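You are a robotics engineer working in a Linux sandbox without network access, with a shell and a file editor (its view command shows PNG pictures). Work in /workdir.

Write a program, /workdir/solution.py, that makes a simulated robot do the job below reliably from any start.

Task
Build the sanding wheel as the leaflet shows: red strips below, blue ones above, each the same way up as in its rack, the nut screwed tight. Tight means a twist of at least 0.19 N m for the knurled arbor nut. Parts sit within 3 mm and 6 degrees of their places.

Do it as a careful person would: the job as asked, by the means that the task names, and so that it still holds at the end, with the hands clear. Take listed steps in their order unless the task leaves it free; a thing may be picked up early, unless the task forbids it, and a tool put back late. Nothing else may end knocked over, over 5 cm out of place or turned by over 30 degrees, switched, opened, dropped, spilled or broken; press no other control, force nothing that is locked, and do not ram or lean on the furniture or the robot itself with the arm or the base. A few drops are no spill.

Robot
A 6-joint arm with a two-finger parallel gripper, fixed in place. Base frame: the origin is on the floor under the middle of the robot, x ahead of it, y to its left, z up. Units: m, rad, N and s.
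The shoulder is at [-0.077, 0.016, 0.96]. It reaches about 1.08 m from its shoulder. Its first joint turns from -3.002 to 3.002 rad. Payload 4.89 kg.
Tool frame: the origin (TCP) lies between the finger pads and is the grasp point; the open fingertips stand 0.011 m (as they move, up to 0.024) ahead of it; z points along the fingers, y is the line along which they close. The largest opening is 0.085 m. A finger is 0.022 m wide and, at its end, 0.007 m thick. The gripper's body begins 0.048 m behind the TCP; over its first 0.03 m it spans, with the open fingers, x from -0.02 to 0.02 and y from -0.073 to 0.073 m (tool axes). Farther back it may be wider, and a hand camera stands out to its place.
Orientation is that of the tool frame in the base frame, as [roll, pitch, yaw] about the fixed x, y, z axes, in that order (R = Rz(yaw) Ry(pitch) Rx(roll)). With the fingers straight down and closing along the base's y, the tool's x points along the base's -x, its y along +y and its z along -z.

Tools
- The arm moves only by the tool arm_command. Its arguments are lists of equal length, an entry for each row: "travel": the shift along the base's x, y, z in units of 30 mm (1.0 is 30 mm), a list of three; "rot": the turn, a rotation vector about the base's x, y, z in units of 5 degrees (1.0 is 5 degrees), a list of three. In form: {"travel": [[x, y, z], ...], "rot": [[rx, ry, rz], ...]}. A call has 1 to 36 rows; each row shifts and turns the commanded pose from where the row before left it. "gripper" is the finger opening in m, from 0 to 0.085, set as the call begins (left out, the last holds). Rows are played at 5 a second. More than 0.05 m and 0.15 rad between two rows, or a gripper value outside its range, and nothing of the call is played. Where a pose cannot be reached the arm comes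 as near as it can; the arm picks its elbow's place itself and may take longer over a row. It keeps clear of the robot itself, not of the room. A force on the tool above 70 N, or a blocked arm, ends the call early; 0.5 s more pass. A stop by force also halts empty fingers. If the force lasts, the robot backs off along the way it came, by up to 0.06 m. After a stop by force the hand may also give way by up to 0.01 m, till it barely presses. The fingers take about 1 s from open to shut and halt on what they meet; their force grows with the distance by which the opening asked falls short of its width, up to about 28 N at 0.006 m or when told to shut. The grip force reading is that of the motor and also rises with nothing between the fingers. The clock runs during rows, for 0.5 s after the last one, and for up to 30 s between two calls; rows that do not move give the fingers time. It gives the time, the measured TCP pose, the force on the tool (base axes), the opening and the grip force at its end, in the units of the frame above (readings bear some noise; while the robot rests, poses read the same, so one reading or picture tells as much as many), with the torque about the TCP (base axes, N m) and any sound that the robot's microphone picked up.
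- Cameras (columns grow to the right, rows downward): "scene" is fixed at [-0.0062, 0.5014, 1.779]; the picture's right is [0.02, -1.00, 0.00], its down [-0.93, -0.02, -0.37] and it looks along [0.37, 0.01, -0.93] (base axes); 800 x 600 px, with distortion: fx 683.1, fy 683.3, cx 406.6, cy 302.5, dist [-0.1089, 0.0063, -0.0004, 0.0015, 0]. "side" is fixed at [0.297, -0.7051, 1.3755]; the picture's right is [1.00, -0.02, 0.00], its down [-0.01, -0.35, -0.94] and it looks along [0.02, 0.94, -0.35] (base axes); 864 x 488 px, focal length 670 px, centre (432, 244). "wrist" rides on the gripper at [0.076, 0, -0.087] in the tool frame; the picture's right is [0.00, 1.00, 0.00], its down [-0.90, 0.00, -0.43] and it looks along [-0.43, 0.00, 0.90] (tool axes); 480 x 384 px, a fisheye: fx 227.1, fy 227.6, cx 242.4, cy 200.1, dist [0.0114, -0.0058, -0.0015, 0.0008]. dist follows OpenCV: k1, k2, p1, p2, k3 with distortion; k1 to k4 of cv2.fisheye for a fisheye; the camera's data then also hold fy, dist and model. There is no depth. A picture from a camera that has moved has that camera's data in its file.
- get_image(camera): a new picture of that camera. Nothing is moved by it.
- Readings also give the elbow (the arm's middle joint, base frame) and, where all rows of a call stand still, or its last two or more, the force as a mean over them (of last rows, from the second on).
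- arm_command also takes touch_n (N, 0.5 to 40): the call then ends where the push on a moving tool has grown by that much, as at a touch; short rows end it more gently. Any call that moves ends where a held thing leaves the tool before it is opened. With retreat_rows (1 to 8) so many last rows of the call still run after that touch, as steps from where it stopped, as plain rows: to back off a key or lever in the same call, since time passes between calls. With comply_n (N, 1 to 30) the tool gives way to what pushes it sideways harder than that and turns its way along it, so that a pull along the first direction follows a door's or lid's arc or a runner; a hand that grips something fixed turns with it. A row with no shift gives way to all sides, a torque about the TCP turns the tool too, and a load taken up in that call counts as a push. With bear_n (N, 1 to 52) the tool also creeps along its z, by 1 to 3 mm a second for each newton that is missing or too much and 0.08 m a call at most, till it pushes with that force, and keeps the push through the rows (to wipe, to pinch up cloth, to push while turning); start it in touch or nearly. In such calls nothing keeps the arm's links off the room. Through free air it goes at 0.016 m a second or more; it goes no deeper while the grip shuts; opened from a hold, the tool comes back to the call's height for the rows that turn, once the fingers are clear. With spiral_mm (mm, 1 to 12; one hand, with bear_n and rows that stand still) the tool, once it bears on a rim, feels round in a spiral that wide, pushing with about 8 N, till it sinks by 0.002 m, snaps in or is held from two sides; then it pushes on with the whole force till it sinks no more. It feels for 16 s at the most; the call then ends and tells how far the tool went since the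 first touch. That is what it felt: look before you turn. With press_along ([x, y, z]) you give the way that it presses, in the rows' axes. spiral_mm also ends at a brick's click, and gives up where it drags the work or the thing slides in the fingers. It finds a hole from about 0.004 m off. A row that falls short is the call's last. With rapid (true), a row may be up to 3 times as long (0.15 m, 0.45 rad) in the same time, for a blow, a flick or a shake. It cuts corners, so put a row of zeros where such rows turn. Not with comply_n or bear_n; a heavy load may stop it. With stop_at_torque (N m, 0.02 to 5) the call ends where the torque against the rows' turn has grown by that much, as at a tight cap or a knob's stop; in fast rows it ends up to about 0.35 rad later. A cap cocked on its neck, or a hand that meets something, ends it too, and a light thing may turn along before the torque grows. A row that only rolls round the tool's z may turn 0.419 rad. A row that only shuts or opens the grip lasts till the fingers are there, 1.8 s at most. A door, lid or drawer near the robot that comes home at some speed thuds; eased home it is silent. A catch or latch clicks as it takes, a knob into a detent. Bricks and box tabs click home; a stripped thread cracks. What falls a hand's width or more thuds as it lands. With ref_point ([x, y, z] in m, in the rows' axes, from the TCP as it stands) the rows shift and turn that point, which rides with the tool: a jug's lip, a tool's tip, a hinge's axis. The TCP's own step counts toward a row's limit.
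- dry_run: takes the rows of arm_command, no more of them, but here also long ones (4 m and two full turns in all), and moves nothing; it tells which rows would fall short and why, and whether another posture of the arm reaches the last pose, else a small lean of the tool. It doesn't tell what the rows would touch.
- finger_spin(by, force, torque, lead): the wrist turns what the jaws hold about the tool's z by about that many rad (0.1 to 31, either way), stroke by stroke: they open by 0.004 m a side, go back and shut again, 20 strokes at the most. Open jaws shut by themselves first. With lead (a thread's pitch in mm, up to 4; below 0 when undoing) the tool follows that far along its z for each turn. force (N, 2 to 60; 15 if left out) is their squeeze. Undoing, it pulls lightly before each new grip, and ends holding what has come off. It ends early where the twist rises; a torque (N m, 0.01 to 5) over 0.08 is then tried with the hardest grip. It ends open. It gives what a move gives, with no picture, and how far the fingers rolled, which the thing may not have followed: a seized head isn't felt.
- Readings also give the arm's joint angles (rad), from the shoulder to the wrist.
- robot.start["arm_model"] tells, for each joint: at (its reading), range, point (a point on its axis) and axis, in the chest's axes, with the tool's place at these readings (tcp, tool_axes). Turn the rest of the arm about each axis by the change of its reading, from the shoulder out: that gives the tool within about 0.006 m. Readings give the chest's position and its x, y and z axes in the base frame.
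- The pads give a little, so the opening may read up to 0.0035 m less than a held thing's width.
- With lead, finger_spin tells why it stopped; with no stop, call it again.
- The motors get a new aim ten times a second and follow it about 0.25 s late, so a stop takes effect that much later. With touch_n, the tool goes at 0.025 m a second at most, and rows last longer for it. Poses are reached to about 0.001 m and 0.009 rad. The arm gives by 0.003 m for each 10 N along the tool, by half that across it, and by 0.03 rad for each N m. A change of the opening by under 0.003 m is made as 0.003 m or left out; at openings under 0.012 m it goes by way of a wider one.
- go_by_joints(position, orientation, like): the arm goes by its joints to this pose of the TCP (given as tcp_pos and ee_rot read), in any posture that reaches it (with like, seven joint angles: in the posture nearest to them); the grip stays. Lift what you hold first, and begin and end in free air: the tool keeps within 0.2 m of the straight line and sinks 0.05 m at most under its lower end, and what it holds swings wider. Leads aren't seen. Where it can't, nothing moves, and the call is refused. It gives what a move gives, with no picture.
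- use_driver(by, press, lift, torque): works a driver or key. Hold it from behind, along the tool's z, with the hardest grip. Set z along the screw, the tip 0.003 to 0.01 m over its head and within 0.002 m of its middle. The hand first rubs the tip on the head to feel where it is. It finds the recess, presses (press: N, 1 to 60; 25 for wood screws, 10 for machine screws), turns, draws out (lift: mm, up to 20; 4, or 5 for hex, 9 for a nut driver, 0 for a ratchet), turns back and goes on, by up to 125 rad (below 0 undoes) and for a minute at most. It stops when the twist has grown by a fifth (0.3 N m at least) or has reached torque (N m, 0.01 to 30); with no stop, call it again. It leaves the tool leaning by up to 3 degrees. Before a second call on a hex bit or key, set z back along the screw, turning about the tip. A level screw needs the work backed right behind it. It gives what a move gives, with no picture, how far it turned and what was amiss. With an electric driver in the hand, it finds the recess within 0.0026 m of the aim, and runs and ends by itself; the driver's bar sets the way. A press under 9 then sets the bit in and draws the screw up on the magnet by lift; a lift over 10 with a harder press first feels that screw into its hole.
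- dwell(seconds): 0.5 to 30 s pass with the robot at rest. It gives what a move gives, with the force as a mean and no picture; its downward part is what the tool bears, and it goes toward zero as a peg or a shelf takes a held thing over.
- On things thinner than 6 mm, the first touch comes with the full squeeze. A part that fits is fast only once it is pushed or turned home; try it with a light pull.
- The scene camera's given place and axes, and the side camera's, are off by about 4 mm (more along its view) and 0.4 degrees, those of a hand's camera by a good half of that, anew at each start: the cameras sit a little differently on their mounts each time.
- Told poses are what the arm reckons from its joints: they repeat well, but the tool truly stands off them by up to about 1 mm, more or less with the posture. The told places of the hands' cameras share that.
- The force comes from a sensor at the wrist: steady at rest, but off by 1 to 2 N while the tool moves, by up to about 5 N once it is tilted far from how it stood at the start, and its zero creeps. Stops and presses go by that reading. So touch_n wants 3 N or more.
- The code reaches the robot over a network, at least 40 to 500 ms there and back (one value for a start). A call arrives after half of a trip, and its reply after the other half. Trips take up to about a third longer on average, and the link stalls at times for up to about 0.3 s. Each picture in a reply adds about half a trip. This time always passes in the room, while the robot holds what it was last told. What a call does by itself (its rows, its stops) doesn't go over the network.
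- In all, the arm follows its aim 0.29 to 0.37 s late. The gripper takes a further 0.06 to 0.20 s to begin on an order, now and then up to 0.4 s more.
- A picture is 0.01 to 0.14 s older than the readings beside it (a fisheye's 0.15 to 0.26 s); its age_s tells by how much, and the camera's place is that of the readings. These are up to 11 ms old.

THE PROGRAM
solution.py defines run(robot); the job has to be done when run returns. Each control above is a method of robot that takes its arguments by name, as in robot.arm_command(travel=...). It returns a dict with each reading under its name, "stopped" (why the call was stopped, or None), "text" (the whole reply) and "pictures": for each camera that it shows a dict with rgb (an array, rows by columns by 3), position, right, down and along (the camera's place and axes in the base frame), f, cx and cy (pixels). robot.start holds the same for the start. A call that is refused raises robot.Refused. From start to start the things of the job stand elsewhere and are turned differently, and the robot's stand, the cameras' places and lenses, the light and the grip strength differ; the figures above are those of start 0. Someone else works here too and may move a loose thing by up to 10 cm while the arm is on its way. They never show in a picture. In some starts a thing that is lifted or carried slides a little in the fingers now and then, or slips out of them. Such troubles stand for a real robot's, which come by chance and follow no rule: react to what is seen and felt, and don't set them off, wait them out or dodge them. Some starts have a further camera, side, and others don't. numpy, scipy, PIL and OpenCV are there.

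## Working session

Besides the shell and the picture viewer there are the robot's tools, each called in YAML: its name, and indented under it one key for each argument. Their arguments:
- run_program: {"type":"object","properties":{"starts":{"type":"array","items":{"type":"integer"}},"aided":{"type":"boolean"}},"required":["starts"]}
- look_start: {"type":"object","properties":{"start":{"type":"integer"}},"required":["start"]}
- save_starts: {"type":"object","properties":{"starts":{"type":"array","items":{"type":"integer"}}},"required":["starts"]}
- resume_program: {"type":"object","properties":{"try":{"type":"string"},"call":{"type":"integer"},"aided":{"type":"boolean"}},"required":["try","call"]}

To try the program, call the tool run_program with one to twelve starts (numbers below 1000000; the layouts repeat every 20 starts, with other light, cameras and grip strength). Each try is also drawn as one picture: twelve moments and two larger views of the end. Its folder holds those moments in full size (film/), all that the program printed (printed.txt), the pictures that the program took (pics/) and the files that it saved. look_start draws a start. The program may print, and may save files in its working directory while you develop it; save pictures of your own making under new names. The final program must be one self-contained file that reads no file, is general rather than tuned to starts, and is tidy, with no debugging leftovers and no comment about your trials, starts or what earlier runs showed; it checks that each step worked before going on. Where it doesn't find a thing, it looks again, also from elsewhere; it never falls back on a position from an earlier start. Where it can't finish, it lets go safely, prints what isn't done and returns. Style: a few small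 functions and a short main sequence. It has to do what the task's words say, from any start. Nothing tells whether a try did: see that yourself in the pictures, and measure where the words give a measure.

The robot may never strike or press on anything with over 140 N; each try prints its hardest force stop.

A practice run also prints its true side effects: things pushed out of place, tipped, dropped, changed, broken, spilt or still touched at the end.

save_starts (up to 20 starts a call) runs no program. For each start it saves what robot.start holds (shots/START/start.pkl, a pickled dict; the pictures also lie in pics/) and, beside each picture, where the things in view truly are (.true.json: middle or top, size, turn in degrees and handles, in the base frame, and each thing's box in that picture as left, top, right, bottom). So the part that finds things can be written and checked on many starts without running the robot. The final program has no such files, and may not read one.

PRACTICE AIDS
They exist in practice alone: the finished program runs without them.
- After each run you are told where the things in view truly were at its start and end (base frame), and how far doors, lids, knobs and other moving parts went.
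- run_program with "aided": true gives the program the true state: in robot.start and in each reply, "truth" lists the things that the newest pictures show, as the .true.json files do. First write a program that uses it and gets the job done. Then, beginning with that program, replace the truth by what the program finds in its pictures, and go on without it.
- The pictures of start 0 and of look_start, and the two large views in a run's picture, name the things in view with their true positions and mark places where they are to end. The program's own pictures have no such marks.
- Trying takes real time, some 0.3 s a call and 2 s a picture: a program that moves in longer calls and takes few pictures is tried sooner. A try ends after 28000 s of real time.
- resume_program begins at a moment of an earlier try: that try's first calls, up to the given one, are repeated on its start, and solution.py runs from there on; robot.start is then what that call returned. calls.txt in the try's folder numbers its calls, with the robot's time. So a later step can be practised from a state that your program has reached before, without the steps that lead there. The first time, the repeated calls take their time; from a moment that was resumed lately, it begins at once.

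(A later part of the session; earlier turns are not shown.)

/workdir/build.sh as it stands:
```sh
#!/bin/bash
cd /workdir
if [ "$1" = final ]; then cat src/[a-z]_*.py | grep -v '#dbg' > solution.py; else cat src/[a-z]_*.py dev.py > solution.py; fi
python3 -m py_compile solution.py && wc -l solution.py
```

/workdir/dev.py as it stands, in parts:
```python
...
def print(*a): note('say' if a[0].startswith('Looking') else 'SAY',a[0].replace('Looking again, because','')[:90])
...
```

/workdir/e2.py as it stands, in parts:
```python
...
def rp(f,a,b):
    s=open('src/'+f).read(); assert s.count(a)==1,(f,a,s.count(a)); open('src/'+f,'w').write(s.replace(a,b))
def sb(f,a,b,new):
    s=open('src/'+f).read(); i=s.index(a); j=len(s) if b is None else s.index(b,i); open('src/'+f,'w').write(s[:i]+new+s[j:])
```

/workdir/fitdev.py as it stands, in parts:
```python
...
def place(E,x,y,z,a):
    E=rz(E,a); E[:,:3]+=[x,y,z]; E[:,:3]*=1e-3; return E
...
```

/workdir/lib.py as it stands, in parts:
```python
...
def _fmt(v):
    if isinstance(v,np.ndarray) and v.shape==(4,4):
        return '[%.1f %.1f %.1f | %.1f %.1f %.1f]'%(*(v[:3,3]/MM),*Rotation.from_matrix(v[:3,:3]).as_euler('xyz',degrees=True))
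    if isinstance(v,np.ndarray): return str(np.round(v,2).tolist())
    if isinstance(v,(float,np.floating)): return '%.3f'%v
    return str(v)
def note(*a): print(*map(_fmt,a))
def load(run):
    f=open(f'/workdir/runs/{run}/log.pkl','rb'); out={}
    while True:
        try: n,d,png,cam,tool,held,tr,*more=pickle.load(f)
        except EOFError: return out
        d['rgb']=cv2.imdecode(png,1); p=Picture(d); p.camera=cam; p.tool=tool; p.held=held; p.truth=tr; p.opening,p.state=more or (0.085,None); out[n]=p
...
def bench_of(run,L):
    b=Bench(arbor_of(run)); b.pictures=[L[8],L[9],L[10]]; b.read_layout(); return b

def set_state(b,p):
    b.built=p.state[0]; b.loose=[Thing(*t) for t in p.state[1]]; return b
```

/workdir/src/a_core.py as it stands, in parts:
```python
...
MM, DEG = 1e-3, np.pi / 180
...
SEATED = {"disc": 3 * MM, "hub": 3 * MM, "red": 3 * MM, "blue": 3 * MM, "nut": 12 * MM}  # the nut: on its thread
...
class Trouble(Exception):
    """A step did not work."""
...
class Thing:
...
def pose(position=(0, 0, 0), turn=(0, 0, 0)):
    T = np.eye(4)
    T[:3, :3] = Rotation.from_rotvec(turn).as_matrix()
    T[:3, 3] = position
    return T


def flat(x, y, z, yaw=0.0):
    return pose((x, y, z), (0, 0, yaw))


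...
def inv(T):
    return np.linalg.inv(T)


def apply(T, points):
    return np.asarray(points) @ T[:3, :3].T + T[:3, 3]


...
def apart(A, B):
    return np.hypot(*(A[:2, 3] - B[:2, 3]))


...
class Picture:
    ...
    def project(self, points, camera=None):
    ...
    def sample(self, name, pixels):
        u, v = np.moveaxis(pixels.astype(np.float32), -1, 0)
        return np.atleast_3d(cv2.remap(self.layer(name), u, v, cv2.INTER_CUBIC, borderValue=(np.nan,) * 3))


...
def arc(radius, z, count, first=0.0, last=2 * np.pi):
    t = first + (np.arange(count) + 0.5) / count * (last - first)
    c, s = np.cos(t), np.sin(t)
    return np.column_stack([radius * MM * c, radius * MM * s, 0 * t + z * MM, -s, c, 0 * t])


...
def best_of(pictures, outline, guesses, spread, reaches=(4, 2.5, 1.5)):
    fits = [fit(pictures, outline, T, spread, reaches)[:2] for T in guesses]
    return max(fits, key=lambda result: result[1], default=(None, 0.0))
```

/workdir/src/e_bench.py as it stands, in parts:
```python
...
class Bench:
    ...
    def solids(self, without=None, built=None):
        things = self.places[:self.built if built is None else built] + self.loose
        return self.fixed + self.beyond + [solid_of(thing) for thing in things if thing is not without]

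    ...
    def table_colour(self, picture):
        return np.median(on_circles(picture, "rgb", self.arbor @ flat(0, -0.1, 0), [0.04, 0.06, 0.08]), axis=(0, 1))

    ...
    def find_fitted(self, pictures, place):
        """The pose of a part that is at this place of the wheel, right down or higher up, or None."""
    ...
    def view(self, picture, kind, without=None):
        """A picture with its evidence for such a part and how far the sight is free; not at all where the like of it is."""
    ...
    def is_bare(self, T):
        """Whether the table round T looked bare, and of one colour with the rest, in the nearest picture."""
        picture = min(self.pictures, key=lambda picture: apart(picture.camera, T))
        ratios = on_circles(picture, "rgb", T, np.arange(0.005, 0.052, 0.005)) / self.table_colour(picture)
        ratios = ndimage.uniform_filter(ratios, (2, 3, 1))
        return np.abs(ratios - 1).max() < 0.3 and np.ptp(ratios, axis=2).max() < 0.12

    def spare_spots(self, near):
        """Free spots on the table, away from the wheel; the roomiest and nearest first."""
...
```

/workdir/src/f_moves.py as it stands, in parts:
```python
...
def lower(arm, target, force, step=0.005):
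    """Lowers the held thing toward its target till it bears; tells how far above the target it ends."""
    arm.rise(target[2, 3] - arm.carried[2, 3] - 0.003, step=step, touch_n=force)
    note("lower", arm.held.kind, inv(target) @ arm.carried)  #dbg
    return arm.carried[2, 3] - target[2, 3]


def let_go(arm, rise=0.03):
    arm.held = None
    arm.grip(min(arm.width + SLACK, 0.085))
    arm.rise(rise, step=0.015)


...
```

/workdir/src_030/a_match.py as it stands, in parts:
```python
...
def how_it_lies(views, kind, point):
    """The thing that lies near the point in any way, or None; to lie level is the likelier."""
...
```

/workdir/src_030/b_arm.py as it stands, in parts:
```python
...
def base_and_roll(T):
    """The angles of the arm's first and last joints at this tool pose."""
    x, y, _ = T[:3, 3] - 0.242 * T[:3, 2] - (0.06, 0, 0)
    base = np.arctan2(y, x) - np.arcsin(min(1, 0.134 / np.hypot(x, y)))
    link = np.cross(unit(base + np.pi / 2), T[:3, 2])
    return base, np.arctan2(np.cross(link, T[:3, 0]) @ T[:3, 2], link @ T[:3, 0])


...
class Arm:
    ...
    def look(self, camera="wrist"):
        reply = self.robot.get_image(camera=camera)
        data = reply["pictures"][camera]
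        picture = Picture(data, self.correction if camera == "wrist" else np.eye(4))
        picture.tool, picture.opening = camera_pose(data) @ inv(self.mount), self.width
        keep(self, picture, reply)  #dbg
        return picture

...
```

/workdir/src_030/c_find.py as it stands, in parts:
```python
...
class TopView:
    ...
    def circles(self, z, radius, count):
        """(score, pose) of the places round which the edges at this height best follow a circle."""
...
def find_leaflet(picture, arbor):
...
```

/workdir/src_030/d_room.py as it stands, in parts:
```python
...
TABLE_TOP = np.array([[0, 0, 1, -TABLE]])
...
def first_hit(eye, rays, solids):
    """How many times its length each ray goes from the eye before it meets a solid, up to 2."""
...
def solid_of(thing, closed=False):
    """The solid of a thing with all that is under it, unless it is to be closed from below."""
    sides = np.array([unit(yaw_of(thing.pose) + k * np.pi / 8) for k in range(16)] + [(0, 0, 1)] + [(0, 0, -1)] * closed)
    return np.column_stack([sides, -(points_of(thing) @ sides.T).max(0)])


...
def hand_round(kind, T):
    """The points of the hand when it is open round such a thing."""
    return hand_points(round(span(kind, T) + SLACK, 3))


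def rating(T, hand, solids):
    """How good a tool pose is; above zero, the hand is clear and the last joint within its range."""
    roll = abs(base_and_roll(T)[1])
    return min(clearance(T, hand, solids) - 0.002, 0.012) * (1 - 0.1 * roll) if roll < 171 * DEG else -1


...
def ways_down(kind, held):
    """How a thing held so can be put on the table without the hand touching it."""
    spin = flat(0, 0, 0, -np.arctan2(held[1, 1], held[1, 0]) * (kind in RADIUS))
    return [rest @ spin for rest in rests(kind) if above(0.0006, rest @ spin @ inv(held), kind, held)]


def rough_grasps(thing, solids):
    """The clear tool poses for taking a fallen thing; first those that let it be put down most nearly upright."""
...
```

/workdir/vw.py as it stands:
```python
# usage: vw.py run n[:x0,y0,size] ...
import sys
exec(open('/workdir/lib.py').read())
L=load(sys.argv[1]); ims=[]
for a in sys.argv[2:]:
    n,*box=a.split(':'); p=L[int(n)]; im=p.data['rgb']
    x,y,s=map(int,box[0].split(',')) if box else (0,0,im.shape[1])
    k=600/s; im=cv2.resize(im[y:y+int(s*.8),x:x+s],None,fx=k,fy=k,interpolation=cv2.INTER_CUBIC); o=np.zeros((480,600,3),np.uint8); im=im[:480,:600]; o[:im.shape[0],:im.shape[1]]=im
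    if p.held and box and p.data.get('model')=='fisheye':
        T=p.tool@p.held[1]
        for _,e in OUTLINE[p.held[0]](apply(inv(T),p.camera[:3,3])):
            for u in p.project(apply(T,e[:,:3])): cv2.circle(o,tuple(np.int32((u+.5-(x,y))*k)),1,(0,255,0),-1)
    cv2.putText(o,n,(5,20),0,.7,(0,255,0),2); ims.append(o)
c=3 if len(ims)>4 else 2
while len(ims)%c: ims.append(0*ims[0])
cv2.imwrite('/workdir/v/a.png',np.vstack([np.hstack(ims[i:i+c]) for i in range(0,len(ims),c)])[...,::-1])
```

```bash
cd /workdir; python3 - <<'E'
exec(open('/workdir/e2.py').read())
rp('a_match.py','''    if kind == "disc" and share > 0:
''','''    if kind == "hub":
        guesses = [flat(*upright[:3, 3], yaw) for _, _, upright in fits[:2] for yaw in yaws[:4] / 2]
        upright, seen = best_of(pictures, hub_outline, guesses, (5, 5, 3, 0, 0, 8), (7, 4, 2.5, 1.5))
        note("hub upright", seen, upright)  #dbg
        T, share = (upright, 1) if seen > 0.3 else (T, share)
    elif kind == "disc" and share > 0:
''')
rp('f_moves.py','''MORE_VIEWS = [(0.27, 0.12, 0.36), (0.08, 0.14, 0.36), (-0.1, 0.14, 0.36), (-0.3, 0.12, 0.36)]
''','''MORE_VIEWS = [(0.27, 0.12, 0.36), (0.08, 0.14, 0.36), (-0.1, 0.14, 0.36), (-0.3, 0.12, 0.36),
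              (-0.2, -0.06, 0.3), (0.12, -0.06, 0.3)]
''')
rp('f_moves.py','from four more and from near by','from more and from near by')
rp('f_moves.py','''    T = bench.find_fitted([arm.look()], place)
    if felt > 0.0015 if T is None else T[2, 3] > place.pose[2, 3] + SEATED[kind]:
''','''    T = bench.find_fitted([arm.look()], place)
    if (felt if T is None else T[2, 3] - place.pose[2, 3]) > SEATED[kind]:
''')
rp('f_moves.py','''                    lower(arm, T, 5, step=0.004)
                    let_go(arm)
                    bench.loose.append(place)
                    return
''','''                    height = lower(arm, T, 5, step=0.004)
                    let_go(arm)
                    if height > 0.008:
                        raise Trouble(f"the {kind} part did not come down as it should")
                    return bench.loose.append(place)
''')
rp('f_moves.py','''            bench.doubt = None
            for place in''','''            bench.doubt, bench.pictured = None, list(bench.loose)
            for place in''')
rp('e_bench.py','''        self.pictures, self.table, self.beyond = [], None, []
''','''        self.pictures, self.pictured, self.table, self.beyond = [], [], None, []
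''')
sb('e_bench.py','    def is_bare','    def spare_spots','''    def is_bare(self, T):
        """Whether the nearest picture showed nothing round T but the table and parts that are known."""
        picture = min(self.pictures, key=lambda picture: apart(picture.camera, T))
        eye, points = picture.camera[:3, 3], circles(T, np.arange(0.005, 0.052, 0.005))
        ratios = np.nan_to_num(picture.sample("rgb", picture.project(points))) / self.table_colour(picture)
        ratios[first_hit(eye, points - eye, [solid_of(thing) - (0, 0, 0, 0.008) for thing in self.pictured]) < 1] = 1
        ratios = ndimage.uniform_filter(ratios, (2, 3, 1))
        return np.abs(ratios - 1).max() < 0.3 and np.ptp(ratios, axis=2).max() < 0.12

''')
sb('a_match.py','def on_circles','def neck_shade','''def circles(T, radii, count=36):
    return np.stack([apply(T, arc(radius / MM, 0, count)[:, :3]) for radius in radii])


def on_circles(picture, layer, T, radii, count=36):
    return np.nan_to_num(picture.sample(layer, picture.project(circles(T, radii, count))))


''')
E
cat > t59.py <<'E'
exec(open('/workdir/lib.py').read())
run='032_start109'; L=load(run); b=bench_of(run,L); b.pictures=[L[k] for k in range(8,15)]
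set_state(b,L[19]); old=list(b.loose)
set_state(b,L[47]); b.loose=[t for t in b.loose if t.kind!='nut']
for pic in ([],old):
    b.pictured=pic; print([tuple(int(v) for v in ((inv(b.arbor)@T)[:2,3]/MM).round()) for T in b.spare_spots(L[47].tool)])
set_state(b,L[18]); ps=[L[k] for k in range(15,19)]
print(how_it_lies([b.view(p,'hub') for p in ps],'hub',apply(b.arbor,[-.194,-.176,.005])))
E
python3 t59.py
```

```text
[]
[(-140, -70), (-160, -70), (-160, -90), (-180, -150), (-200, -170), (-160, -110), (-140, -50), (-140, -90), (-180, -130), (140, -150), (-160, -50), (140, -110), (140, -130), (120, -150), (-180, -70), (-180, -50), (-160, -130), (-200, -150), (120, -90), (-160, -150), (-180, -110), (-180, -90), (120, -130), (140, -90), (120, -110), (-120, -90), (-140, -110), (160, -90), (-200, -50), (-200, -130), (160, -150), (160, -110), (160, -130)]
fits [252.4 491.8 768.0 | -90.0 0.0 -163.3] [262, 246, 233, 262, 246, 232, 252, 239, 238, 274, 257, 241]
hub upright 0.556 [244.7 509.4 775.7 | 0.0 0.0 44.3]
lies hub 1 [244.7 509.4 775.7 | 0.0 0.0 44.3]
Thing(kind='hub', pose=array([[ 0.71593353, -0.69816845,  0.        ,  0.24470737],
       [ 0.69816845,  0.71593353,  0.        ,  0.50943909],
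       [ 0.        ,  0.        ,  1.        ,  0.77568278],
       [ 0.        ,  0.        ,  0.        ,  1.        ]]))
```

```bash
cd /workdir; ./build.sh; for r in runs/030_* runs/032_*; do case $r in *030_start40|*109) continue;; esac; echo "$r: $(grep -E ' say |lies ' $r/notes.txt | sed 's/^ *//; s/\[.*|//' | cut -c1-60 | tr '\n' ';')"; done
```

```text
1439 solution.py
runs/030_start42: 
runs/030_start44: 
runs/030_start49: 
runs/030_start55: 445 p56 say  the hub part is not in the fingers.;510 p65 say  the blue part is not in the fingers.;567 p76 lies blue 0.811  -44.1 90.0 0.0];
runs/030_start56: 234 p23 say  a red strip did not go into its slot.;
runs/030_start58: 77 p18 lies hub 0.827  0.0 0.0 -62.5];324 p51 say  the red part is not in the fingers.;378 p62 lies hub 0.777  -90.0 0.0 79.2];398 p66 lies red 0.915  -90.0 0.0 -152.2];444 p68 say  the fingers met something beside the hub part.;496 p79 lies hub 0.745  -90.0 -0.0 -102.6];512 p82 lies red 0.932  -90.0 0.0 -149.8];558 p84 say  the red part is not where it was.;605 p92 lies red 0.909  -90.0 0.0 -150.7];753 p108 say  the hub part is not where it was.;802 p119 lies hub 0.889  90.0 0.0 -179.7];843 p121 say  the fingers met something beside the hub part.;892 p132 lies hub 0.913  90.0 0.0 -111.5];979 p139 say  the blue part is not in the fingers.;1026 p150 lies blue 0.957  -90.0 0.0 177.0];
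runs/030_start59: 
runs/030_start70: 
runs/030_start73: 103 p16 say  the hub part is not in the fingers.;292 p41 say  the red part is not in the fingers.;345 p52 lies red 0.847  0.0 0.0 37.8];540 p78 say  the hub part is not where it was.;594 p89 lies hub 0.985  -90.0 -0.0 -122.9];
runs/032_start104: 
runs/032_start106: 442 p56 say  the hub part is not where it was.;
runs/032_start114: 56 p11 say  the disc part is not where it was.;
runs/032_start118: 78 p18 lies hub 0.823  0.0 0.0 -2.0];420 p65 say  the hub part is not in the fingers.;
runs/032_start40: 
```

run_program:
  starts: [109,58,101,102,103,105,107,108,110,111]
  aided: true

```text
start 109: the program ran to its end; ended at 995 s after 524 calls; force stops 0; side effects: none; picture: runs/033_start109/film.png
truly, at the start (base frame, m): flange disc middle [0.266, 0.619, 0.744], turned 110.0 degrees; flange disc middle [0.534, 0.341, 0.744], turned -174.0 degrees; flange disc middle [0.588, 0.252, 0.744], turned 73.0 degrees; slotted hub middle [0.362, 0.545, 0.758], turned -62.0 degrees; long sanding strip middle [0.322, 0.737, 0.763], turned 51.0 degrees; long sanding strip middle [0.351, 0.713, 0.763], turned 51.0 degrees; long sanding strip middle [0.381, 0.689, 0.763], turned 51.0 degrees; long sanding strip middle [0.41, 0.665, 0.763], turned 51.0 degrees; long sanding strip middle [0.44, 0.641, 0.763], turned 51.0 degrees; long sanding strip middle [0.469, 0.617, 0.763], turned 51.0 degrees; slotted hub middle [0.246, 0.509, 0.758], turned 104.0 degrees; short sanding strip middle [0.583, 0.439, 0.763], turned 41.0 degrees; short sanding strip middle [0.608, 0.41, 0.763], turned 41.0 degrees; short sanding strip middle [0.633, 0.381, 0.763], turned 41.0 degrees; short sanding strip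 middle [0.658, 0.352, 0.763], turned 41.0 degrees; short sanding strip middle [0.682, 0.324, 0.763], turned 41.0 degrees
truly, at the end (base frame, m): flange disc middle [0.516, 0.503, 0.902], turned 64.0 degrees; flange disc middle [0.516, 0.503, 0.814], turned -158.0 degrees; flange disc middle [0.516, 0.503, 0.858], turned 73.0 degrees; slotted hub middle [0.516, 0.502, 0.836], turned -46.0 degrees; long sanding strip middle [0.486, 0.533, 0.835], turned 134.0 degrees; long sanding strip middle [0.528, 0.544, 0.835], turned 74.0 degrees; long sanding strip middle [0.474, 0.493, 0.835], turned -166.0 degrees; long sanding strip middle [0.558, 0.512, 0.835], turned 14.0 degrees; long sanding strip middle [0.504, 0.461, 0.835], turned -106.0 degrees; long sanding strip middle [0.546, 0.471, 0.835], turned -46.0 degrees; slotted hub middle [0.516, 0.502, 0.88], turned 74.0 degrees; short sanding strip middle [0.491, 0.528, 0.879], turned 133.0 degrees; short sanding strip middle [0.527, 0.537, 0.879], turned 73.0 degrees; short sanding strip middle [0.481, 0.494, 0.879], turned -167.0 degrees; short sanding strip middle [0.551, 0.511, 0.879], turned 13.0 degrees; short sanding strip middle [0.507, 0.467, 0.879], turned -103.0 degrees
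  984 p118 SAY The wheel is built and the nut is tight.

start 58: the program ran to its end; ended at 985 s after 493 calls; force stops 0; side effects: none; picture: runs/033_start58/film.png
truly, at the start (base frame, m): flange disc middle [0.563, 0.133, 0.744], turned 174.0 degrees; flange disc middle [0.475, 0.265, 0.744], turned -148.0 degrees; flange disc middle [0.47, -0.03, 0.744], turned -20.0 degrees; slotted hub middle [0.572, -0.05, 0.758], turned 32.0 degrees; long sanding strip middle [0.588, 0.396, 0.763], turned 14.0 degrees; long sanding strip middle [0.598, 0.36, 0.763], turned 14.0 degrees; long sanding strip middle [0.607, 0.323, 0.763], turned 14.0 degrees; long sanding strip middle [0.616, 0.286, 0.763], turned 14.0 degrees; long sanding strip middle [0.626, 0.249, 0.763], turned 14.0 degrees; long sanding strip middle [0.635, 0.212, 0.763], turned 14.0 degrees; slotted hub middle [0.451, 0.071, 0.758], turned 44.0 degrees; short sanding strip middle [0.66, 0.0, 0.763], turned 0.0 degrees; short sanding strip middle [0.66, -0.038, 0.763], turned 0.0 degrees; short sanding strip middle [0.66, -0.076, 0.763], turned 0.0 degrees; short sanding strip middle [0.66, -0.114, 0.763], turned 0.0 degrees; short sanding strip middle [0.66, -0.152, 0.763], turned 0.0 degrees
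truly, at the end (base frame, m): flange disc middle [0.621, 0.09, 0.814], turned -8.0 degrees; flange disc middle [0.62, 0.09, 0.902], turned 167.0 degrees; flange disc middle [0.62, 0.09, 0.858], turned -7.0 degrees; slotted hub middle [0.62, 0.09, 0.836], turned 29.0 degrees; long sanding strip middle [0.621, 0.133, 0.835], turned 89.0 degrees; long sanding strip middle [0.583, 0.113, 0.835], turned 149.0 degrees; long sanding strip middle [0.658, 0.111, 0.835], turned 29.0 degrees; long sanding strip middle [0.582, 0.069, 0.835], turned -151.0 degrees; long sanding strip middle [0.657, 0.068, 0.835], turned -31.0 degrees; long sanding strip middle [0.619, 0.047, 0.835], turned -91.0 degrees; slotted hub middle [0.62, 0.09, 0.88], turned 91.0 degrees; short sanding strip middle [0.651, 0.108, 0.879], turned 30.0 degrees; short sanding strip middle [0.62, 0.126, 0.879], turned 90.0 degrees; short sanding strip middle [0.589, 0.107, 0.879], turned 150.0 degrees; short sanding strip middle [0.589, 0.072, 0.879], turned -150.0 degrees; short sanding strip middle [0.651, 0.072, 0.879], turned -29.0 degrees
  974 p112 SAY The wheel is built and the nut is tight.

start 101: the program ran to its end; ended at 1095 s after 568 calls; force stops 0; side effects: none; picture: runs/033_start101/film.png
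truly, at the start (base frame, m): flange disc middle [0.41, 0.545, 0.744], turned 164.0 degrees; flange disc middle [0.417, 0.797, 0.744], turned 123.0 degrees; flange disc middle [0.599, 0.347, 0.744], turned -142.0 degrees; slotted hub middle [0.448, 0.378, 0.758], turned 66.0 degrees; long sanding strip middle [0.393, 0.692, 0.763], turned 45.0 degrees; long sanding strip middle [0.419, 0.665, 0.763], turned 45.0 degrees; long sanding strip middle [0.446, 0.638, 0.763], turned 45.0 degrees; long sanding strip middle [0.473, 0.611, 0.763], turned 45.0 degrees; long sanding strip middle [0.5, 0.584, 0.763], turned 45.0 degrees; long sanding strip middle [0.526, 0.557, 0.763], turned 45.0 degrees; slotted hub middle [0.642, 0.186, 0.758], turned -160.0 degrees; short sanding strip middle [0.642, 0.452, 0.763], turned 43.0 degrees; short sanding strip middle [0.668, 0.425, 0.763], turned 43.0 degrees; short sanding strip middle [0.694, 0.397, 0.763], turned 43.0 degrees; short sanding strip middle [0.72, 0.369, 0.763], turned 43.0 degrees; short sanding strip middle [0.746, 0.341, 0.763], turned 43.0 degrees
truly, at the end (base frame, m): flange disc middle [0.552, 0.467, 0.858], turned -175.0 degrees; flange disc middle [0.552, 0.467, 0.902], turned -147.0 degrees; flange disc middle [0.552, 0.467, 0.814], turned -128.0 degrees; slotted hub middle [0.551, 0.467, 0.836], turned 76.0 degrees; long sanding strip middle [0.52, 0.497, 0.835], turned 136.0 degrees; long sanding strip middle [0.562, 0.509, 0.835], turned 76.0 degrees; long sanding strip middle [0.51, 0.455, 0.835], turned -164.0 degrees; long sanding strip middle [0.593, 0.479, 0.835], turned 16.0 degrees; long sanding strip middle [0.541, 0.425, 0.835], turned -104.0 degrees; long sanding strip middle [0.582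, 0.437, 0.835], turned -44.0 degrees; slotted hub middle [0.552, 0.467, 0.88], turned -105.0 degrees; short sanding strip middle [0.561, 0.501, 0.879], turned 75.0 degrees; short sanding strip middle [0.526, 0.492, 0.879], turned 135.0 degrees; short sanding strip middle [0.517, 0.457, 0.879], turned -165.0 degrees; short sanding strip middle [0.542, 0.432, 0.879], turned -105.0 degrees; short sanding strip middle [0.587, 0.477, 0.879], turned 15.0 degrees
 1083 p126 SAY The wheel is built and the nut is tight.

start 102: the program ran to its end; ended at 924 s after 463 calls; force stops 0; side effects: none; picture: runs/033_start102/film.png
truly, at the start (base frame, m): flange disc middle [0.281, 0.607, 0.744], turned 13.0 degrees; flange disc middle [0.487, 0.4, 0.744], turned -20.0 degrees; flange disc middle [0.645, 0.294, 0.744], turned 35.0 degrees; slotted hub middle [0.383, 0.441, 0.758], turned 132.0 degrees; long sanding strip middle [0.347, 0.728, 0.763], turned 45.0 degrees; long sanding strip middle [0.373, 0.702, 0.763], turned 45.0 degrees; long sanding strip middle [0.4, 0.675, 0.763], turned 45.0 degrees; long sanding strip middle [0.427, 0.648, 0.763], turned 45.0 degrees; long sanding strip middle [0.454, 0.621, 0.763], turned 45.0 degrees; long sanding strip middle [0.481, 0.594, 0.763], turned 45.0 degrees; slotted hub middle [0.407, 0.538, 0.758], turned -41.0 degrees; short sanding strip middle [0.598, 0.468, 0.763], turned 44.0 degrees; short sanding strip middle [0.625, 0.44, 0.763], turned 44.0 degrees; short sanding strip middle [0.651, 0.413, 0.763], turned 44.0 degrees; short sanding strip middle [0.677, 0.385, 0.763], turned 44.0 degrees; short sanding strip middle [0.703, 0.358, 0.763], turned 44.0 degrees
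truly, at the end (base frame, m): flange disc middle [0.516, 0.502, 0.902], turned -31.0 degrees; flange disc middle [0.517, 0.502, 0.814], turned 70.0 degrees; flange disc middle [0.517, 0.502, 0.858], turned 79.0 degrees; slotted hub middle [0.516, 0.502, 0.88], turned 74.0 degrees; long sanding strip middle [0.486, 0.533, 0.835], turned 135.0 degrees; long sanding strip middle [0.527, 0.544, 0.835], turned 75.0 degrees; long sanding strip middle [0.474, 0.491, 0.835], turned -165.0 degrees; long sanding strip middle [0.557, 0.513, 0.835], turned 15.0 degrees; long sanding strip middle [0.505, 0.461, 0.835], turned -105.0 degrees; long sanding strip middle [0.546, 0.472, 0.835], turned -45.0 degrees; slotted hub middle [0.516, 0.502, 0.836], turned -105.0 degrees; short sanding strip middle [0.481, 0.494, 0.879], turned -167.0 degrees; short sanding strip middle [0.492, 0.528, 0.879], turned 132.0 degrees; short sanding strip middle [0.527, 0.536, 0.879], turned 71.0 degrees; short sanding strip middle [0.506, 0.467, 0.879], turned -106.0 degrees; short sanding strip middle [0.552, 0.51, 0.879], turned 13.0 degrees
  914 p108 SAY The wheel is built and the nut is tight.

start 103: the program ran to its end; ended at 990 s after 646 calls; force stops 0; side effects: none; picture: runs/033_start103/film.png
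truly, at the start (base frame, m): flange disc middle [0.279, 0.443, 0.744], turned 18.0 degrees; flange disc middle [0.187, 0.63, 0.744], turned 1.0 degrees; flange disc middle [0.525, 0.246, 0.744], turned 128.0 degrees; slotted hub middle [0.446, 0.371, 0.758], turned -14.0 degrees; long sanding strip middle [0.316, 0.697, 0.763], turned 45.0 degrees; long sanding strip middle [0.343, 0.671, 0.763], turned 45.0 degrees; long sanding strip middle [0.37, 0.644, 0.763], turned 45.0 degrees; long sanding strip middle [0.397, 0.617, 0.763], turned 45.0 degrees; long sanding strip middle [0.424, 0.59, 0.763], turned 45.0 degrees; long sanding strip middle [0.451, 0.564, 0.763], turned 45.0 degrees; slotted hub middle [0.38, 0.499, 0.758], turned 99.0 degrees; short sanding strip middle [0.564, 0.426, 0.763], turned 52.0 degrees; short sanding strip middle [0.594, 0.403, 0.763], turned 52.0 degrees; short sanding strip middle [0.624, 0.38, 0.763], turned 52.0 degrees; short sanding strip middle [0.654, 0.356, 0.763], turned 52.0 degrees; short sanding strip middle [0.684, 0.333, 0.763], turned 52.0 degrees
truly, at the end (base frame, m): flange disc middle [0.481, 0.467, 0.814], turned 2.0 degrees; flange disc middle [0.187, 0.63, 0.744], turned 1.0 degrees; flange disc middle [0.525, 0.246, 0.744], turned 128.0 degrees; slotted hub middle [0.481, 0.467, 0.836], turned 75.0 degrees; long sanding strip middle [0.492, 0.509, 0.835], turned 74.0 degrees; long sanding strip middle [0.547, 0.484, 0.744], turned -147.0 degrees; long sanding strip middle [0.439, 0.456, 0.835], turned -165.0 degrees; long sanding strip middle [0.522, 0.478, 0.835], turned 15.0 degrees; long sanding strip middle [0.469, 0.426, 0.835], turned -105.0 degrees; long sanding strip middle [0.511, 0.436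, 0.835], turned -45.0 degrees; slotted hub middle [0.38, 0.499, 0.758], turned 99.0 degrees; short sanding strip middle [0.628, 0.248, 0.757], turned 15.0 degrees; short sanding strip middle [0.593, 0.403, 0.763], turned 52.0 degrees; short sanding strip middle [0.623, 0.38, 0.763], turned 52.0 degrees; short sanding strip middle [0.653, 0.357, 0.763], turned 52.0 degrees; short sanding strip middle [0.683, 0.334, 0.763], turned 52.0 degrees
  973 p153 SAY The wheel is not finished, because the red part cannot be reached. Parts not yet put on: r

start 105: the program ran to its end; ended at 968 s after 482 calls; force stops 0; side effects: none; picture: runs/033_start105/film.png
truly, at the start (base frame, m): flange disc middle [0.226, 0.34, 0.744], turned 146.0 degrees; flange disc middle [0.327, 0.376, 0.744], turned -56.0 degrees; flange disc middle [0.396, 0.325, 0.744], turned 134.0 degrees; slotted hub middle [0.375, 0.229, 0.758], turned 99.0 degrees; long sanding strip middle [0.263, 0.587, 0.763], turned 48.0 degrees; long sanding strip middle [0.291, 0.561, 0.763], turned 48.0 degrees; long sanding strip middle [0.319, 0.536, 0.763], turned 48.0 degrees; long sanding strip middle [0.348, 0.511, 0.763], turned 48.0 degrees; long sanding strip middle [0.376, 0.485, 0.763], turned 48.0 degrees; long sanding strip middle [0.404, 0.46, 0.763], turned 48.0 degrees; slotted hub middle [0.462, 0.191, 0.758], turned 141.0 degrees; short sanding strip middle [0.536, 0.31, 0.763], turned 33.0 degrees; short sanding strip middle [0.557, 0.279, 0.763], turned 33.0 degrees; short sanding strip middle [0.578, 0.247, 0.763], turned 33.0 degrees; short sanding strip middle [0.599, 0.215, 0.763], turned 33.0 degrees; short sanding strip middle [0.62, 0.183, 0.763],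 turned 33.0 degrees
truly, at the end (base frame, m): flange disc middle [0.445, 0.36, 0.902], turned 117.0 degrees; flange disc middle [0.445, 0.36, 0.858], turned -161.0 degrees; flange disc middle [0.445, 0.36, 0.814], turned -71.0 degrees; slotted hub middle [0.445, 0.36, 0.836], turned 75.0 degrees; long sanding strip middle [0.415, 0.39, 0.835], turned 135.0 degrees; long sanding strip middle [0.456, 0.402, 0.835], turned 75.0 degrees; long sanding strip middle [0.404, 0.349, 0.835], turned -165.0 degrees; long sanding strip middle [0.487, 0.371, 0.835], turned 15.0 degrees; long sanding strip middle [0.434, 0.319, 0.835], turned -105.0 degrees; long sanding strip middle [0.476, 0.33, 0.835], turned -45.0 degrees; slotted hub middle [0.446, 0.36, 0.88], turned 134.0 degrees; short sanding strip middle [0.421, 0.386, 0.879], turned 134.0 degrees; short sanding strip middle [0.456, 0.395, 0.879], turned 74.0 degrees; short sanding strip middle [0.411, 0.352, 0.879], turned -166.0 degrees; short sanding strip middle [0.481, 0.369, 0.879], turned 14.0 degrees; short sanding strip middle [0.436, 0.326, 0.879], turned -107.0 degrees
  957 p111 SAY The wheel is built and the nut is tight.

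start 107: the program ran to its end; ended at 1208 s after 555 calls; force stops 0; side effects: none; picture: runs/033_start107/film.png
truly, at the start (base frame, m): flange disc middle [0.154, 0.584, 0.744], turned 46.0 degrees; flange disc middle [0.28, 0.395, 0.744], turned 39.0 degrees; flange disc middle [0.481, 0.483, 0.744], turned -118.0 degrees; slotted hub middle [0.212, 0.458, 0.758], turned 42.0 degrees; long sanding strip middle [0.251, 0.678, 0.763], turned 46.0 degrees; long sanding strip middle [0.278, 0.651, 0.763], turned 46.0 degrees; long sanding strip middle [0.306, 0.625, 0.763], turned 46.0 degrees; long sanding strip middle [0.333, 0.598, 0.763], turned 46.0 degrees; long sanding strip middle [0.36, 0.571, 0.763], turned 46.0 degrees; long sanding strip middle [0.387, 0.545, 0.763], turned 46.0 degrees; slotted hub middle [0.476, 0.232, 0.758], turned -53.0 degrees; short sanding strip middle [0.5, 0.347, 0.763], turned 54.0 degrees; short sanding strip middle [0.531, 0.325, 0.763], turned 54.0 degrees; short sanding strip middle [0.561, 0.303, 0.763], turned 54.0 degrees; short sanding strip middle [0.592, 0.281, 0.763], turned 54.0 degrees; short sanding strip middle [0.623, 0.259, 0.763], turned 54.0 degrees
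truly, at the end (base frame, m): flange disc middle [0.446, 0.431, 0.902], turned 84.0 degrees; flange disc middle [0.446, 0.431, 0.858], turned -6.0 degrees; flange disc middle [0.446, 0.431, 0.814], turned -152.0 degrees; slotted hub middle [0.446, 0.432, 0.88], turned 15.0 degrees; long sanding strip middle [0.415, 0.462, 0.835], turned 135.0 degrees; long sanding strip middle [0.457, 0.473, 0.835], turned 75.0 degrees; long sanding strip middle [0.404, 0.42, 0.835], turned -165.0 degrees; long sanding strip middle [0.487, 0.443, 0.835], turned 15.0 degrees; long sanding strip middle [0.435, 0.39, 0.835], turned -105.0 degrees; long sanding strip middle [0.476, 0.401, 0.835], turned -45.0 degrees; slotted hub middle [0.445, 0.432, 0.836], turned -45.0 degrees; short sanding strip middle [0.42, 0.457, 0.879], turned 135.0 degrees; short sanding strip middle [0.411, 0.422, 0.879], turned -165.0 degrees; short sanding strip middle [0.455, 0.466, 0.879], turned 75.0 degrees; short sanding strip middle [0.481, 0.441, 0.879], turned 15.0 degrees; short sanding strip middle [0.436, 0.397, 0.879], turned -105.0 degrees
 1195 p120 SAY The wheel is built and the nut is tight.

start 108: the program ran to its end; ended at 2663 s after 2215 calls; force stops 0; side effects: none; picture: runs/033_start108/film.png
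truly, at the start (base frame, m): flange disc middle [0.314, 0.719, 0.744], turned 145.0 degrees; flange disc middle [0.493, 0.429, 0.744], turned 119.0 degrees; flange disc middle [0.601, 0.293, 0.744], turned 3.0 degrees; slotted hub middle [0.263, 0.636, 0.758], turned -96.0 degrees; long sanding strip middle [0.341, 0.811, 0.763], turned 46.0 degrees; long sanding strip middle [0.368, 0.784, 0.763], turned 46.0 degrees; long sanding strip middle [0.395, 0.758, 0.763], turned 46.0 degrees; long sanding strip middle [0.423, 0.731, 0.763], turned 46.0 degrees; long sanding strip middle [0.45, 0.705, 0.763], turned 46.0 degrees; long sanding strip middle [0.477, 0.679, 0.763], turned 46.0 degrees; slotted hub middle [0.39, 0.531, 0.758], turned 3.0 degrees; short sanding strip middle [0.569, 0.497, 0.763], turned 47.0 degrees; short sanding strip middle [0.596, 0.471, 0.763], turned 47.0 degrees; short sanding strip middle [0.624, 0.445, 0.763], turned 47.0 degrees; short sanding strip middle [0.652, 0.418, 0.763], turned 47.0 degrees; short sanding strip middle [0.679, 0.392, 0.763], turned 47.0 degrees
truly, at the end (base frame, m): flange disc middle [0.255, 0.735, 0.744], turned 117.0 degrees; flange disc middle [0.516, 0.573, 0.814], turned 106.0 degrees; flange disc middle [0.516, 0.573, 0.858], turned 3.0 degrees; slotted hub middle [0.516, 0.573, 0.88], turned -165.0 degrees; long sanding strip middle [0.487, 0.604, 0.835], turned 134.0 degrees; long sanding strip middle [0.528, 0.614, 0.835], turned 74.0 degrees; long sanding strip middle [0.475, 0.562, 0.835], turned -166.0 degrees; long sanding strip middle [0.558, 0.584, 0.835], turned 14.0 degrees; long sanding strip middle [0.505, 0.531, 0.835], turned -106.0 degrees; long sanding strip middle [0.547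, 0.542, 0.835], turned -46.0 degrees; slotted hub middle [0.516, 0.573, 0.836], turned -46.0 degrees; short sanding strip middle [0.491, 0.598, 0.879], turned 135.0 degrees; short sanding strip middle [0.525, 0.608, 0.879], turned 75.0 degrees; short sanding strip middle [0.482, 0.563, 0.879], turned -165.0 degrees; short sanding strip middle [0.552, 0.582, 0.879], turned 15.0 degrees; short sanding strip middle [0.482, 0.424, 0.744], turned 31.0 degrees
 2656 p255 SAY The wheel is not finished, because the blue part cannot be reached. Parts not yet put on:

start 110: the program ran to its end; ended at 1055 s after 638 calls; force stops 0; side effects: none; picture: runs/033_start110/film.png
truly, at the start (base frame, m): flange disc middle [0.356, 0.537, 0.744], turned 100.0 degrees; flange disc middle [0.276, 0.628, 0.744], turned -40.0 degrees; flange disc middle [0.48, 0.506, 0.744], turned 57.0 degrees; slotted hub middle [0.601, 0.582, 0.758], turned 133.0 degrees; long sanding strip middle [0.335, 0.735, 0.763], turned 57.0 degrees; long sanding strip middle [0.367, 0.715, 0.763], turned 57.0 degrees; long sanding strip middle [0.399, 0.694, 0.763], turned 57.0 degrees; long sanding strip middle [0.431, 0.674, 0.763], turned 57.0 degrees; long sanding strip middle [0.463, 0.653, 0.763], turned 57.0 degrees; long sanding strip middle [0.495, 0.633, 0.763], turned 57.0 degrees; slotted hub middle [0.602, 0.443, 0.758], turned 143.0 degrees; short sanding strip middle [0.661, 0.518, 0.763], turned 46.0 degrees; short sanding strip middle [0.689, 0.491, 0.763], turned 46.0 degrees; short sanding strip middle [0.717, 0.465, 0.763], turned 46.0 degrees; short sanding strip middle [0.744, 0.439, 0.763], turned 46.0 degrees; short sanding strip middle [0.772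, 0.413, 0.763], turned 46.0 degrees
truly, at the end (base frame, m): flange disc middle [0.551, 0.537, 0.858], turned 68.0 degrees; flange disc middle [0.551, 0.537, 0.902], turned -85.0 degrees; flange disc middle [0.552, 0.538, 0.814], turned -97.0 degrees; slotted hub middle [0.552, 0.537, 0.88], turned 134.0 degrees; long sanding strip middle [0.521, 0.568, 0.835], turned 135.0 degrees; long sanding strip middle [0.51, 0.527, 0.835], turned -165.0 degrees; long sanding strip middle [0.562, 0.579, 0.835], turned 75.0 degrees; long sanding strip middle [0.54, 0.496, 0.835], turned -105.0 degrees; long sanding strip middle [0.593, 0.548, 0.835], turned 15.0 degrees; long sanding strip middle [0.581, 0.507, 0.835], turned -45.0 degrees; slotted hub middle [0.551, 0.537, 0.836], turned -165.0 degrees; short sanding strip middle [0.527, 0.563, 0.879], turned 133.0 degrees; short sanding strip middle [0.541, 0.503, 0.879], turned -107.0 degrees; short sanding strip middle [0.517, 0.528, 0.879], turned -166.0 degrees; short sanding strip middle [0.562, 0.572, 0.879], turned 74.0 degrees; short sanding strip middle [0.587, 0.546, 0.879], turned 14.0 degrees
 1045 p132 SAY The wheel is built and the nut is tight.

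start 111: the program ran to its end; ended at 1110 s after 611 calls; force stops 0; side effects: none; picture: runs/033_start111/film.png
truly, at the start (base frame, m): flange disc middle [0.273, 0.405, 0.744], turned 169.0 degrees; flange disc middle [0.074, 0.631, 0.744], turned -68.0 degrees; flange disc middle [0.516, 0.295, 0.744], turned 39.0 degrees; slotted hub middle [0.177, 0.51, 0.758], turned 125.0 degrees; long sanding strip middle [0.211, 0.652, 0.763], turned 46.0 degrees; long sanding strip middle [0.239, 0.625, 0.763], turned 46.0 degrees; long sanding strip middle [0.266, 0.599, 0.763], turned 46.0 degrees; long sanding strip middle [0.294, 0.573, 0.763], turned 46.0 degrees; long sanding strip middle [0.321, 0.547, 0.763], turned 46.0 degrees; long sanding strip middle [0.349, 0.521, 0.763], turned 46.0 degrees; slotted hub middle [0.436, 0.259, 0.758], turned -29.0 degrees; short sanding strip middle [0.502, 0.431, 0.763], turned 45.0 degrees; short sanding strip middle [0.529, 0.405, 0.763], turned 45.0 degrees; short sanding strip middle [0.556, 0.378, 0.763], turned 45.0 degrees; short sanding strip middle [0.583, 0.351, 0.763], turned 45.0 degrees; short sanding strip middle [0.61, 0.324, 0.763], turned 45.0 degrees
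truly, at the end (base frame, m): flange disc middle [0.41, 0.467, 0.814], turned 149.0 degrees; flange disc middle [0.41, 0.466, 0.902], turned 99.0 degrees; flange disc middle [0.41, 0.467, 0.858], turned 39.0 degrees; slotted hub middle [0.411, 0.467, 0.88], turned 75.0 degrees; long sanding strip middle [0.379, 0.497, 0.835], turned 136.0 degrees; long sanding strip middle [0.369, 0.455, 0.835], turned -164.0 degrees; long sanding strip middle [0.421, 0.508, 0.835], turned 76.0 degrees; long sanding strip middle [0.441, 0.437, 0.835], turned -44.0 degrees; long sanding strip middle [0.4, 0.425, 0.835], turned -104.0 degrees; long sanding strip middle [0.452, 0.479, 0.835], turned 16.0 degrees; slotted hub middle [0.41, 0.467, 0.836], turned 16.0 degrees; short sanding strip middle [0.401, 0.432, 0.879], turned -105.0 degrees; short sanding strip middle [0.385, 0.492, 0.879], turned 134.0 degrees; short sanding strip middle [0.376, 0.457, 0.879], turned -165.0 degrees; short sanding strip middle [0.42, 0.501, 0.879], turned 75.0 degrees; short sanding strip middle [0.445, 0.476, 0.879], turned 15.0 degrees
 1099 p132 SAY The wheel is built and the nut is tight.
```

```bash
cd /workdir; grep -E "say|lies|STEP|take|put " runs/033_start103/notes.txt | sed 's/ | 0.0 0.0 / |/; s/^ *//' | awk '$1>300' | cut -c1-125 | head -24; echo; grep -E "say|lies|STEP|take|put " runs/033_start108/notes.txt | sed 's/ | 0.0 0.0 / |/; s/^ *//' | awk '$1>700' | cut -c1-125 | head -50
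```

```text
302 p42 STEP 6 red
310 p42 take red [-241.0 21.5 40.5 |90.5] [-241.2 45.0 47.5 | -180.0 0.0 -89.5] 0.006
321 p44 say  the red part is not in the fingers.
387 p57 lies red 0.820 [560.2 513.0 744.0 | 90.0 0.0 -150.9]
387 p57 STEP 6 red
403 p57 take red [-279.0 21.2 40.5 |90.5] [-279.2 44.7 47.5 | -180.0 0.0 -89.5] 0.006
429 p62 STEP 7 red
429 p62 say  the red part cannot be reached.
499 p75 lies red 0.793 [559.5 512.6 744.0 | 90.0 0.0 -149.4]
499 p75 STEP 7 red
499 p75 say  the red part cannot be reached.
579 p88 lies red 0.816 [559.7 513.0 744.0 | 90.0 0.0 -151.1]
579 p88 STEP 7 red
579 p88 say  the red part cannot be reached.
658 p101 lies red 0.801 [560.2 512.5 744.0 | 90.0 0.0 -150.4]
658 p101 STEP 7 red
658 p101 say  the red part cannot be reached.
737 p114 lies red 0.788 [560.1 512.6 744.0 | 90.0 0.0 -151.3]
737 p114 STEP 7 red
737 p114 say  the red part cannot be reached.
816 p127 lies red 0.825 [558.2 512.9 744.0 | 90.0 0.0 -148.5]
816 p127 STEP 7 red
816 p127 say  the red part cannot be reached.
894 p140 lies red 0.784 [560.0 513.3 744.0 | 90.0 0.0 -150.1]

708 p94 say  the blue part is not in the fingers.
780 p107 lies blue 0.921 [594.6 473.0 759.5 | -90.0 0.0 -14.5]
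780 p107 STEP 14 blue
796 p107 take blue [125.4 -14.7 19.5 | -90.0 0.0 30.5] [149.7 -20.5 41.0 | 180.0 0.0 -149.5] 0.003
808 p108 put blue [58.7 -142.9 4.0 | -90.0 0.0 75.0]
816 p108 take blue [58.7 -142.9 4.0 | -90.0 0.0 75.0] [80.0 -130.0 23.9 | 180.0 0.0 -105.0] 0.012
827 p109 put blue [58.7 -142.9 4.0 | -90.0 0.0 75.0]
836 p109 take blue [58.7 -142.9 4.0 | -90.0 0.0 75.0] [80.0 -130.0 23.9 | 180.0 0.0 -105.0] 0.012
847 p110 put blue [58.7 -142.9 4.0 | -90.0 0.0 75.0]
856 p110 take blue [58.7 -142.9 4.0 | -90.0 0.0 75.0] [80.0 -130.0 23.9 | 180.0 0.0 -105.0] 0.012
867 p111 put blue [58.7 -142.9 4.0 | -90.0 0.0 75.0]
876 p111 take blue [58.7 -142.9 4.0 | -90.0 0.0 75.0] [80.0 -130.0 23.9 | 180.0 0.0 -105.0] 0.012
887 p112 put blue [58.7 -142.9 4.0 | -90.0 0.0 75.0]
895 p112 take blue [58.7 -142.9 4.0 | -90.0 0.0 75.0] [80.0 -130.0 23.9 | 180.0 0.0 -105.0] 0.012
906 p113 put blue [58.7 -142.9 4.0 | -90.0 0.0 75.0]
915 p113 take blue [58.7 -142.9 4.0 | -90.0 0.0 75.0] [80.0 -130.0 23.9 | 180.0 0.0 -105.0] 0.012
926 p114 put blue [58.7 -142.9 4.0 | -90.0 0.0 75.0]
935 p114 take blue [58.7 -142.9 4.0 | -90.0 0.0 75.0] [80.0 -130.0 23.9 | 180.0 0.0 -105.0] 0.012
946 p115 put blue [58.7 -142.9 4.0 | -90.0 0.0 75.0]
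954 p115 take blue [58.7 -142.9 4.0 | -90.0 0.0 75.0] [80.0 -130.0 23.9 | 180.0 0.0 -105.0] 0.012
966 p116 put blue [58.7 -142.9 4.0 | -90.0 0.0 75.0]
974 p116 take blue [58.7 -142.9 4.0 | -90.0 0.0 75.0] [80.0 -130.0 23.9 | 180.0 0.0 -105.0] 0.012
985 p117 put blue [58.7 -142.9 4.0 | -90.0 0.0 75.0]
991 p117 say  the blue part cannot be reached.
1063 p130 lies blue 0.956 [458.2 427.7 744.0 | -90.0 -0.0 31.0]
1063 p130 STEP 14 blue
1080 p130 take blue [60.9 -143.2 4.0 | -90.0 0.0 76.0] [82.0 -130.0 23.9 | 180.0 0.0 -104.0] 0.012
1091 p131 put blue [58.7 -142.9 4.0 | -90.0 0.0 75.0]
1099 p131 take blue [58.7 -142.9 4.0 | -90.0 0.0 75.0] [80.0 -130.0 23.9 | 180.0 0.0 -105.0] 0.012
1110 p132 put blue [58.7 -142.9 4.0 | -90.0 0.0 75.0]
1119 p132 take blue [58.7 -142.9 4.0 | -90.0 0.0 75.0] [80.0 -130.0 23.9 | 180.0 0.0 -105.0] 0.012
1130 p133 put blue [58.7 -142.9 4.0 | -90.0 0.0 75.0]
1139 p133 take blue [58.7 -142.9 4.0 | -90.0 0.0 75.0] [80.0 -130.0 23.9 | 180.0 0.0 -105.0] 0.012
1150 p134 put blue [58.7 -142.9 4.0 | -90.0 0.0 75.0]
1159 p134 take blue [58.7 -142.9 4.0 | -90.0 0.0 75.0] [80.0 -130.0 23.9 | 180.0 0.0 -105.0] 0.012
1170 p135 put blue [58.7 -142.9 4.0 | -90.0 0.0 75.0]
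1179 p135 take blue [58.7 -142.9 4.0 | -90.0 0.0 75.0] [80.0 -130.0 23.9 | 180.0 0.0 -105.0] 0.012
1190 p136 put blue [58.7 -142.9 4.0 | -90.0 0.0 75.0]
1198 p136 take blue [58.7 -142.9 4.0 | -90.0 0.0 75.0] [80.0 -130.0 23.9 | 180.0 0.0 -105.0] 0.012
1209 p137 put blue [58.7 -142.9 4.0 | -90.0 0.0 75.0]
1218 p137 take blue [58.7 -142.9 4.0 | -90.0 0.0 75.0] [80.0 -130.0 23.9 | 180.0 0.0 -105.0] 0.012
1229 p138 put blue [58.7 -142.9 4.0 | -90.0 0.0 75.0]
1238 p138 take blue [58.7 -142.9 4.0 | -90.0 0.0 75.0] [80.0 -130.0 23.9 | 180.0 0.0 -105.0] 0.012
1249 p139 put blue [58.7 -142.9 4.0 | -90.0 0.0 75.0]
1257 p139 take blue [58.7 -142.9 4.0 | -90.0 0.0 75.0] [80.0 -130.0 23.9 | 180.0 0.0 -105.0] 0.012
1268 p140 put blue [58.7 -142.9 4.0 | -90.0 0.0 75.0]
1274 p140 say  the blue part cannot be reached.
1342 p153 lies blue 0.958 [458.2 428.0 744.0 | -90.0 0.0 31.6]
1342 p153 STEP 14 blue
1353 p153 take blue [60.7 -143.0 4.0 | -90.0 0.0 76.6] [81.6 -129.5 25.4 | 180.0 0.0 -103.4] 0.012
```

```bash
cd /workdir; cat > t60.py <<'E'
exec(open('/workdir/lib.py').read())
for run,n,kind in (('033_start103',75,'red'),('033_start108',108,'blue')):
    L=load(run); b=bench_of(run,L); set_state(b,L[n])
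    if kind=='red':
        T=np.eye(4); T[:3,:3]=Rotation.from_euler('xyz',[90,0,-149.4],degrees=True).as_matrix(); T[:3,3]=(.5595,.5126,.744); th=Thing(kind,T)
    else: th=[t for t in b.loose if not t.upright][0]
    print(run,b.built,_fmt(inv(b.arbor)@th.pose),[(t.kind,((inv(b.arbor)@t.pose)[:2,3]/MM).round().tolist()) for t in b.loose])
    lf=find_leaflet(L[8],b.arbor); print('leaflet',_fmt(inv(b.arbor)@lf))
    t0=time.time(); W=rough_grasps(th,b.solids(th)); print(len(W),time.time()-t0)
    for G in W[:48:6]:
        held=inv(G)@th.pose; print(_fmt(inv(b.arbor)@G),np.round(ways_down(kind,held)[0][2,:3],2),round(rating(G,hand_round(kind,held),b.solids(th)),4))
    W=rough_grasps(th,[TABLE_TOP+(0,0,0,1)]); print('free',len(W))
    for G in W[:12:3]:
        held=inv(G)@th.pose; print(_fmt(inv(b.arbor)@G),np.round(ways_down(kind,held)[0][2,:3],2),round(rating(G,hand_round(kind,held),b.solids(th)),4),np.degrees(base_and_roll(G)).round())
E
python3 t60.py; grep -c "no way" runs/033_start108/notes.txt; python3 vw.py 033_start103 73 75 
```

```text
033_start103 7 [24.7 88.0 4.0 | 90.0 0.0 -104.4] [('blue', [278.0, 35.0]), ('blue', [241.0, 31.0]), ('blue', [203.0, 26.0]), ('blue', [165.0, 22.0]), ('blue', [127.0, 18.0]), ('blue', [251.0, -65.0]), ('disc', [187.0, -124.0]), ('nut', [-202.0, -69.0]), ('disc', [-325.0, -92.0]), ('hub', [-94.0, -48.0])]
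leaflet [-33.6 107.2 0.0 | 0.0 0.0 0.6]
0 0.506596565246582
free 97
[24.4 62.3 24.6 | 180.0 -45.0 -14.4] [0. 0. 1.] -0.024 [ 48. -66.]
[24.4 62.3 26.1 | 180.0 45.0 165.6] [0. 0. 1.] -0.0217 [ 48. 114.]
[20.8 63.2 25.7 | 180.0 30.0 165.6] [0. 0. 1.] -0.0233 [ 45. 106.]
[35.2 59.5 23.9 | 180.0 0.0 -104.4] [0. 1. 0.] -0.0113 [34.  3.]
033_start108 14 [125.4 -14.8 19.5 | -90.0 0.0 30.5] [('blue', [281.0, -27.0]), ('disc', [-300.0, -69.0]), ('nut', [167.0, -150.0]), ('blue', [125.0, -15.0])]
leaflet [35.4 111.1 0.0 | 0.0 0.0 2.1]
168 2.4243030548095703
[149.7 -20.5 41.0 | -180.0 0.0 -149.5] [ 0. -1.  0.] 0.0026
[146.1 -14.5 40.8 | 180.0 0.0 -59.5] [ 0. -1.  0.] 0.0026
[153.2 -26.5 40.8 | 180.0 0.0 120.5] [ 0. -1.  0.] 0.0022
[143.6 -24.1 41.0 | 180.0 0.0 30.5] [ 0. -1.  0.] 0.0022
[153.2 -26.5 39.3 | 180.0 0.0 -59.5] [ 0. -1.  0.] 0.0013
[147.3 -16.6 43.2 | 180.0 -15.0 -59.5] [ 0. -1.  0.] 0.0029
[145.7 -22.9 41.9 | 180.0 -15.0 30.5] [ 0. -1.  0.] 0.0012
[146.1 -14.5 42.3 | 180.0 0.0 120.5] [ 0. -1.  0.] 0.0033
free 518
[143.3 -9.7 25.1 | 180.0 45.0 120.5] [0. 0. 1.] -0.0107 [ 38. 151.]
[143.3 -9.7 29.6 | 180.0 45.0 120.5] [0. 0. 1.] -0.0073 [ 38. 151.]
[143.3 -9.7 34.1 | 180.0 45.0 120.5] [0. 0. 1.] -0.0042 [ 38. 151.]
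[143.3 -9.7 38.6 | 180.0 45.0 120.5] [0. 0. 1.] -0.0042 [ 38. 151.]
76
```

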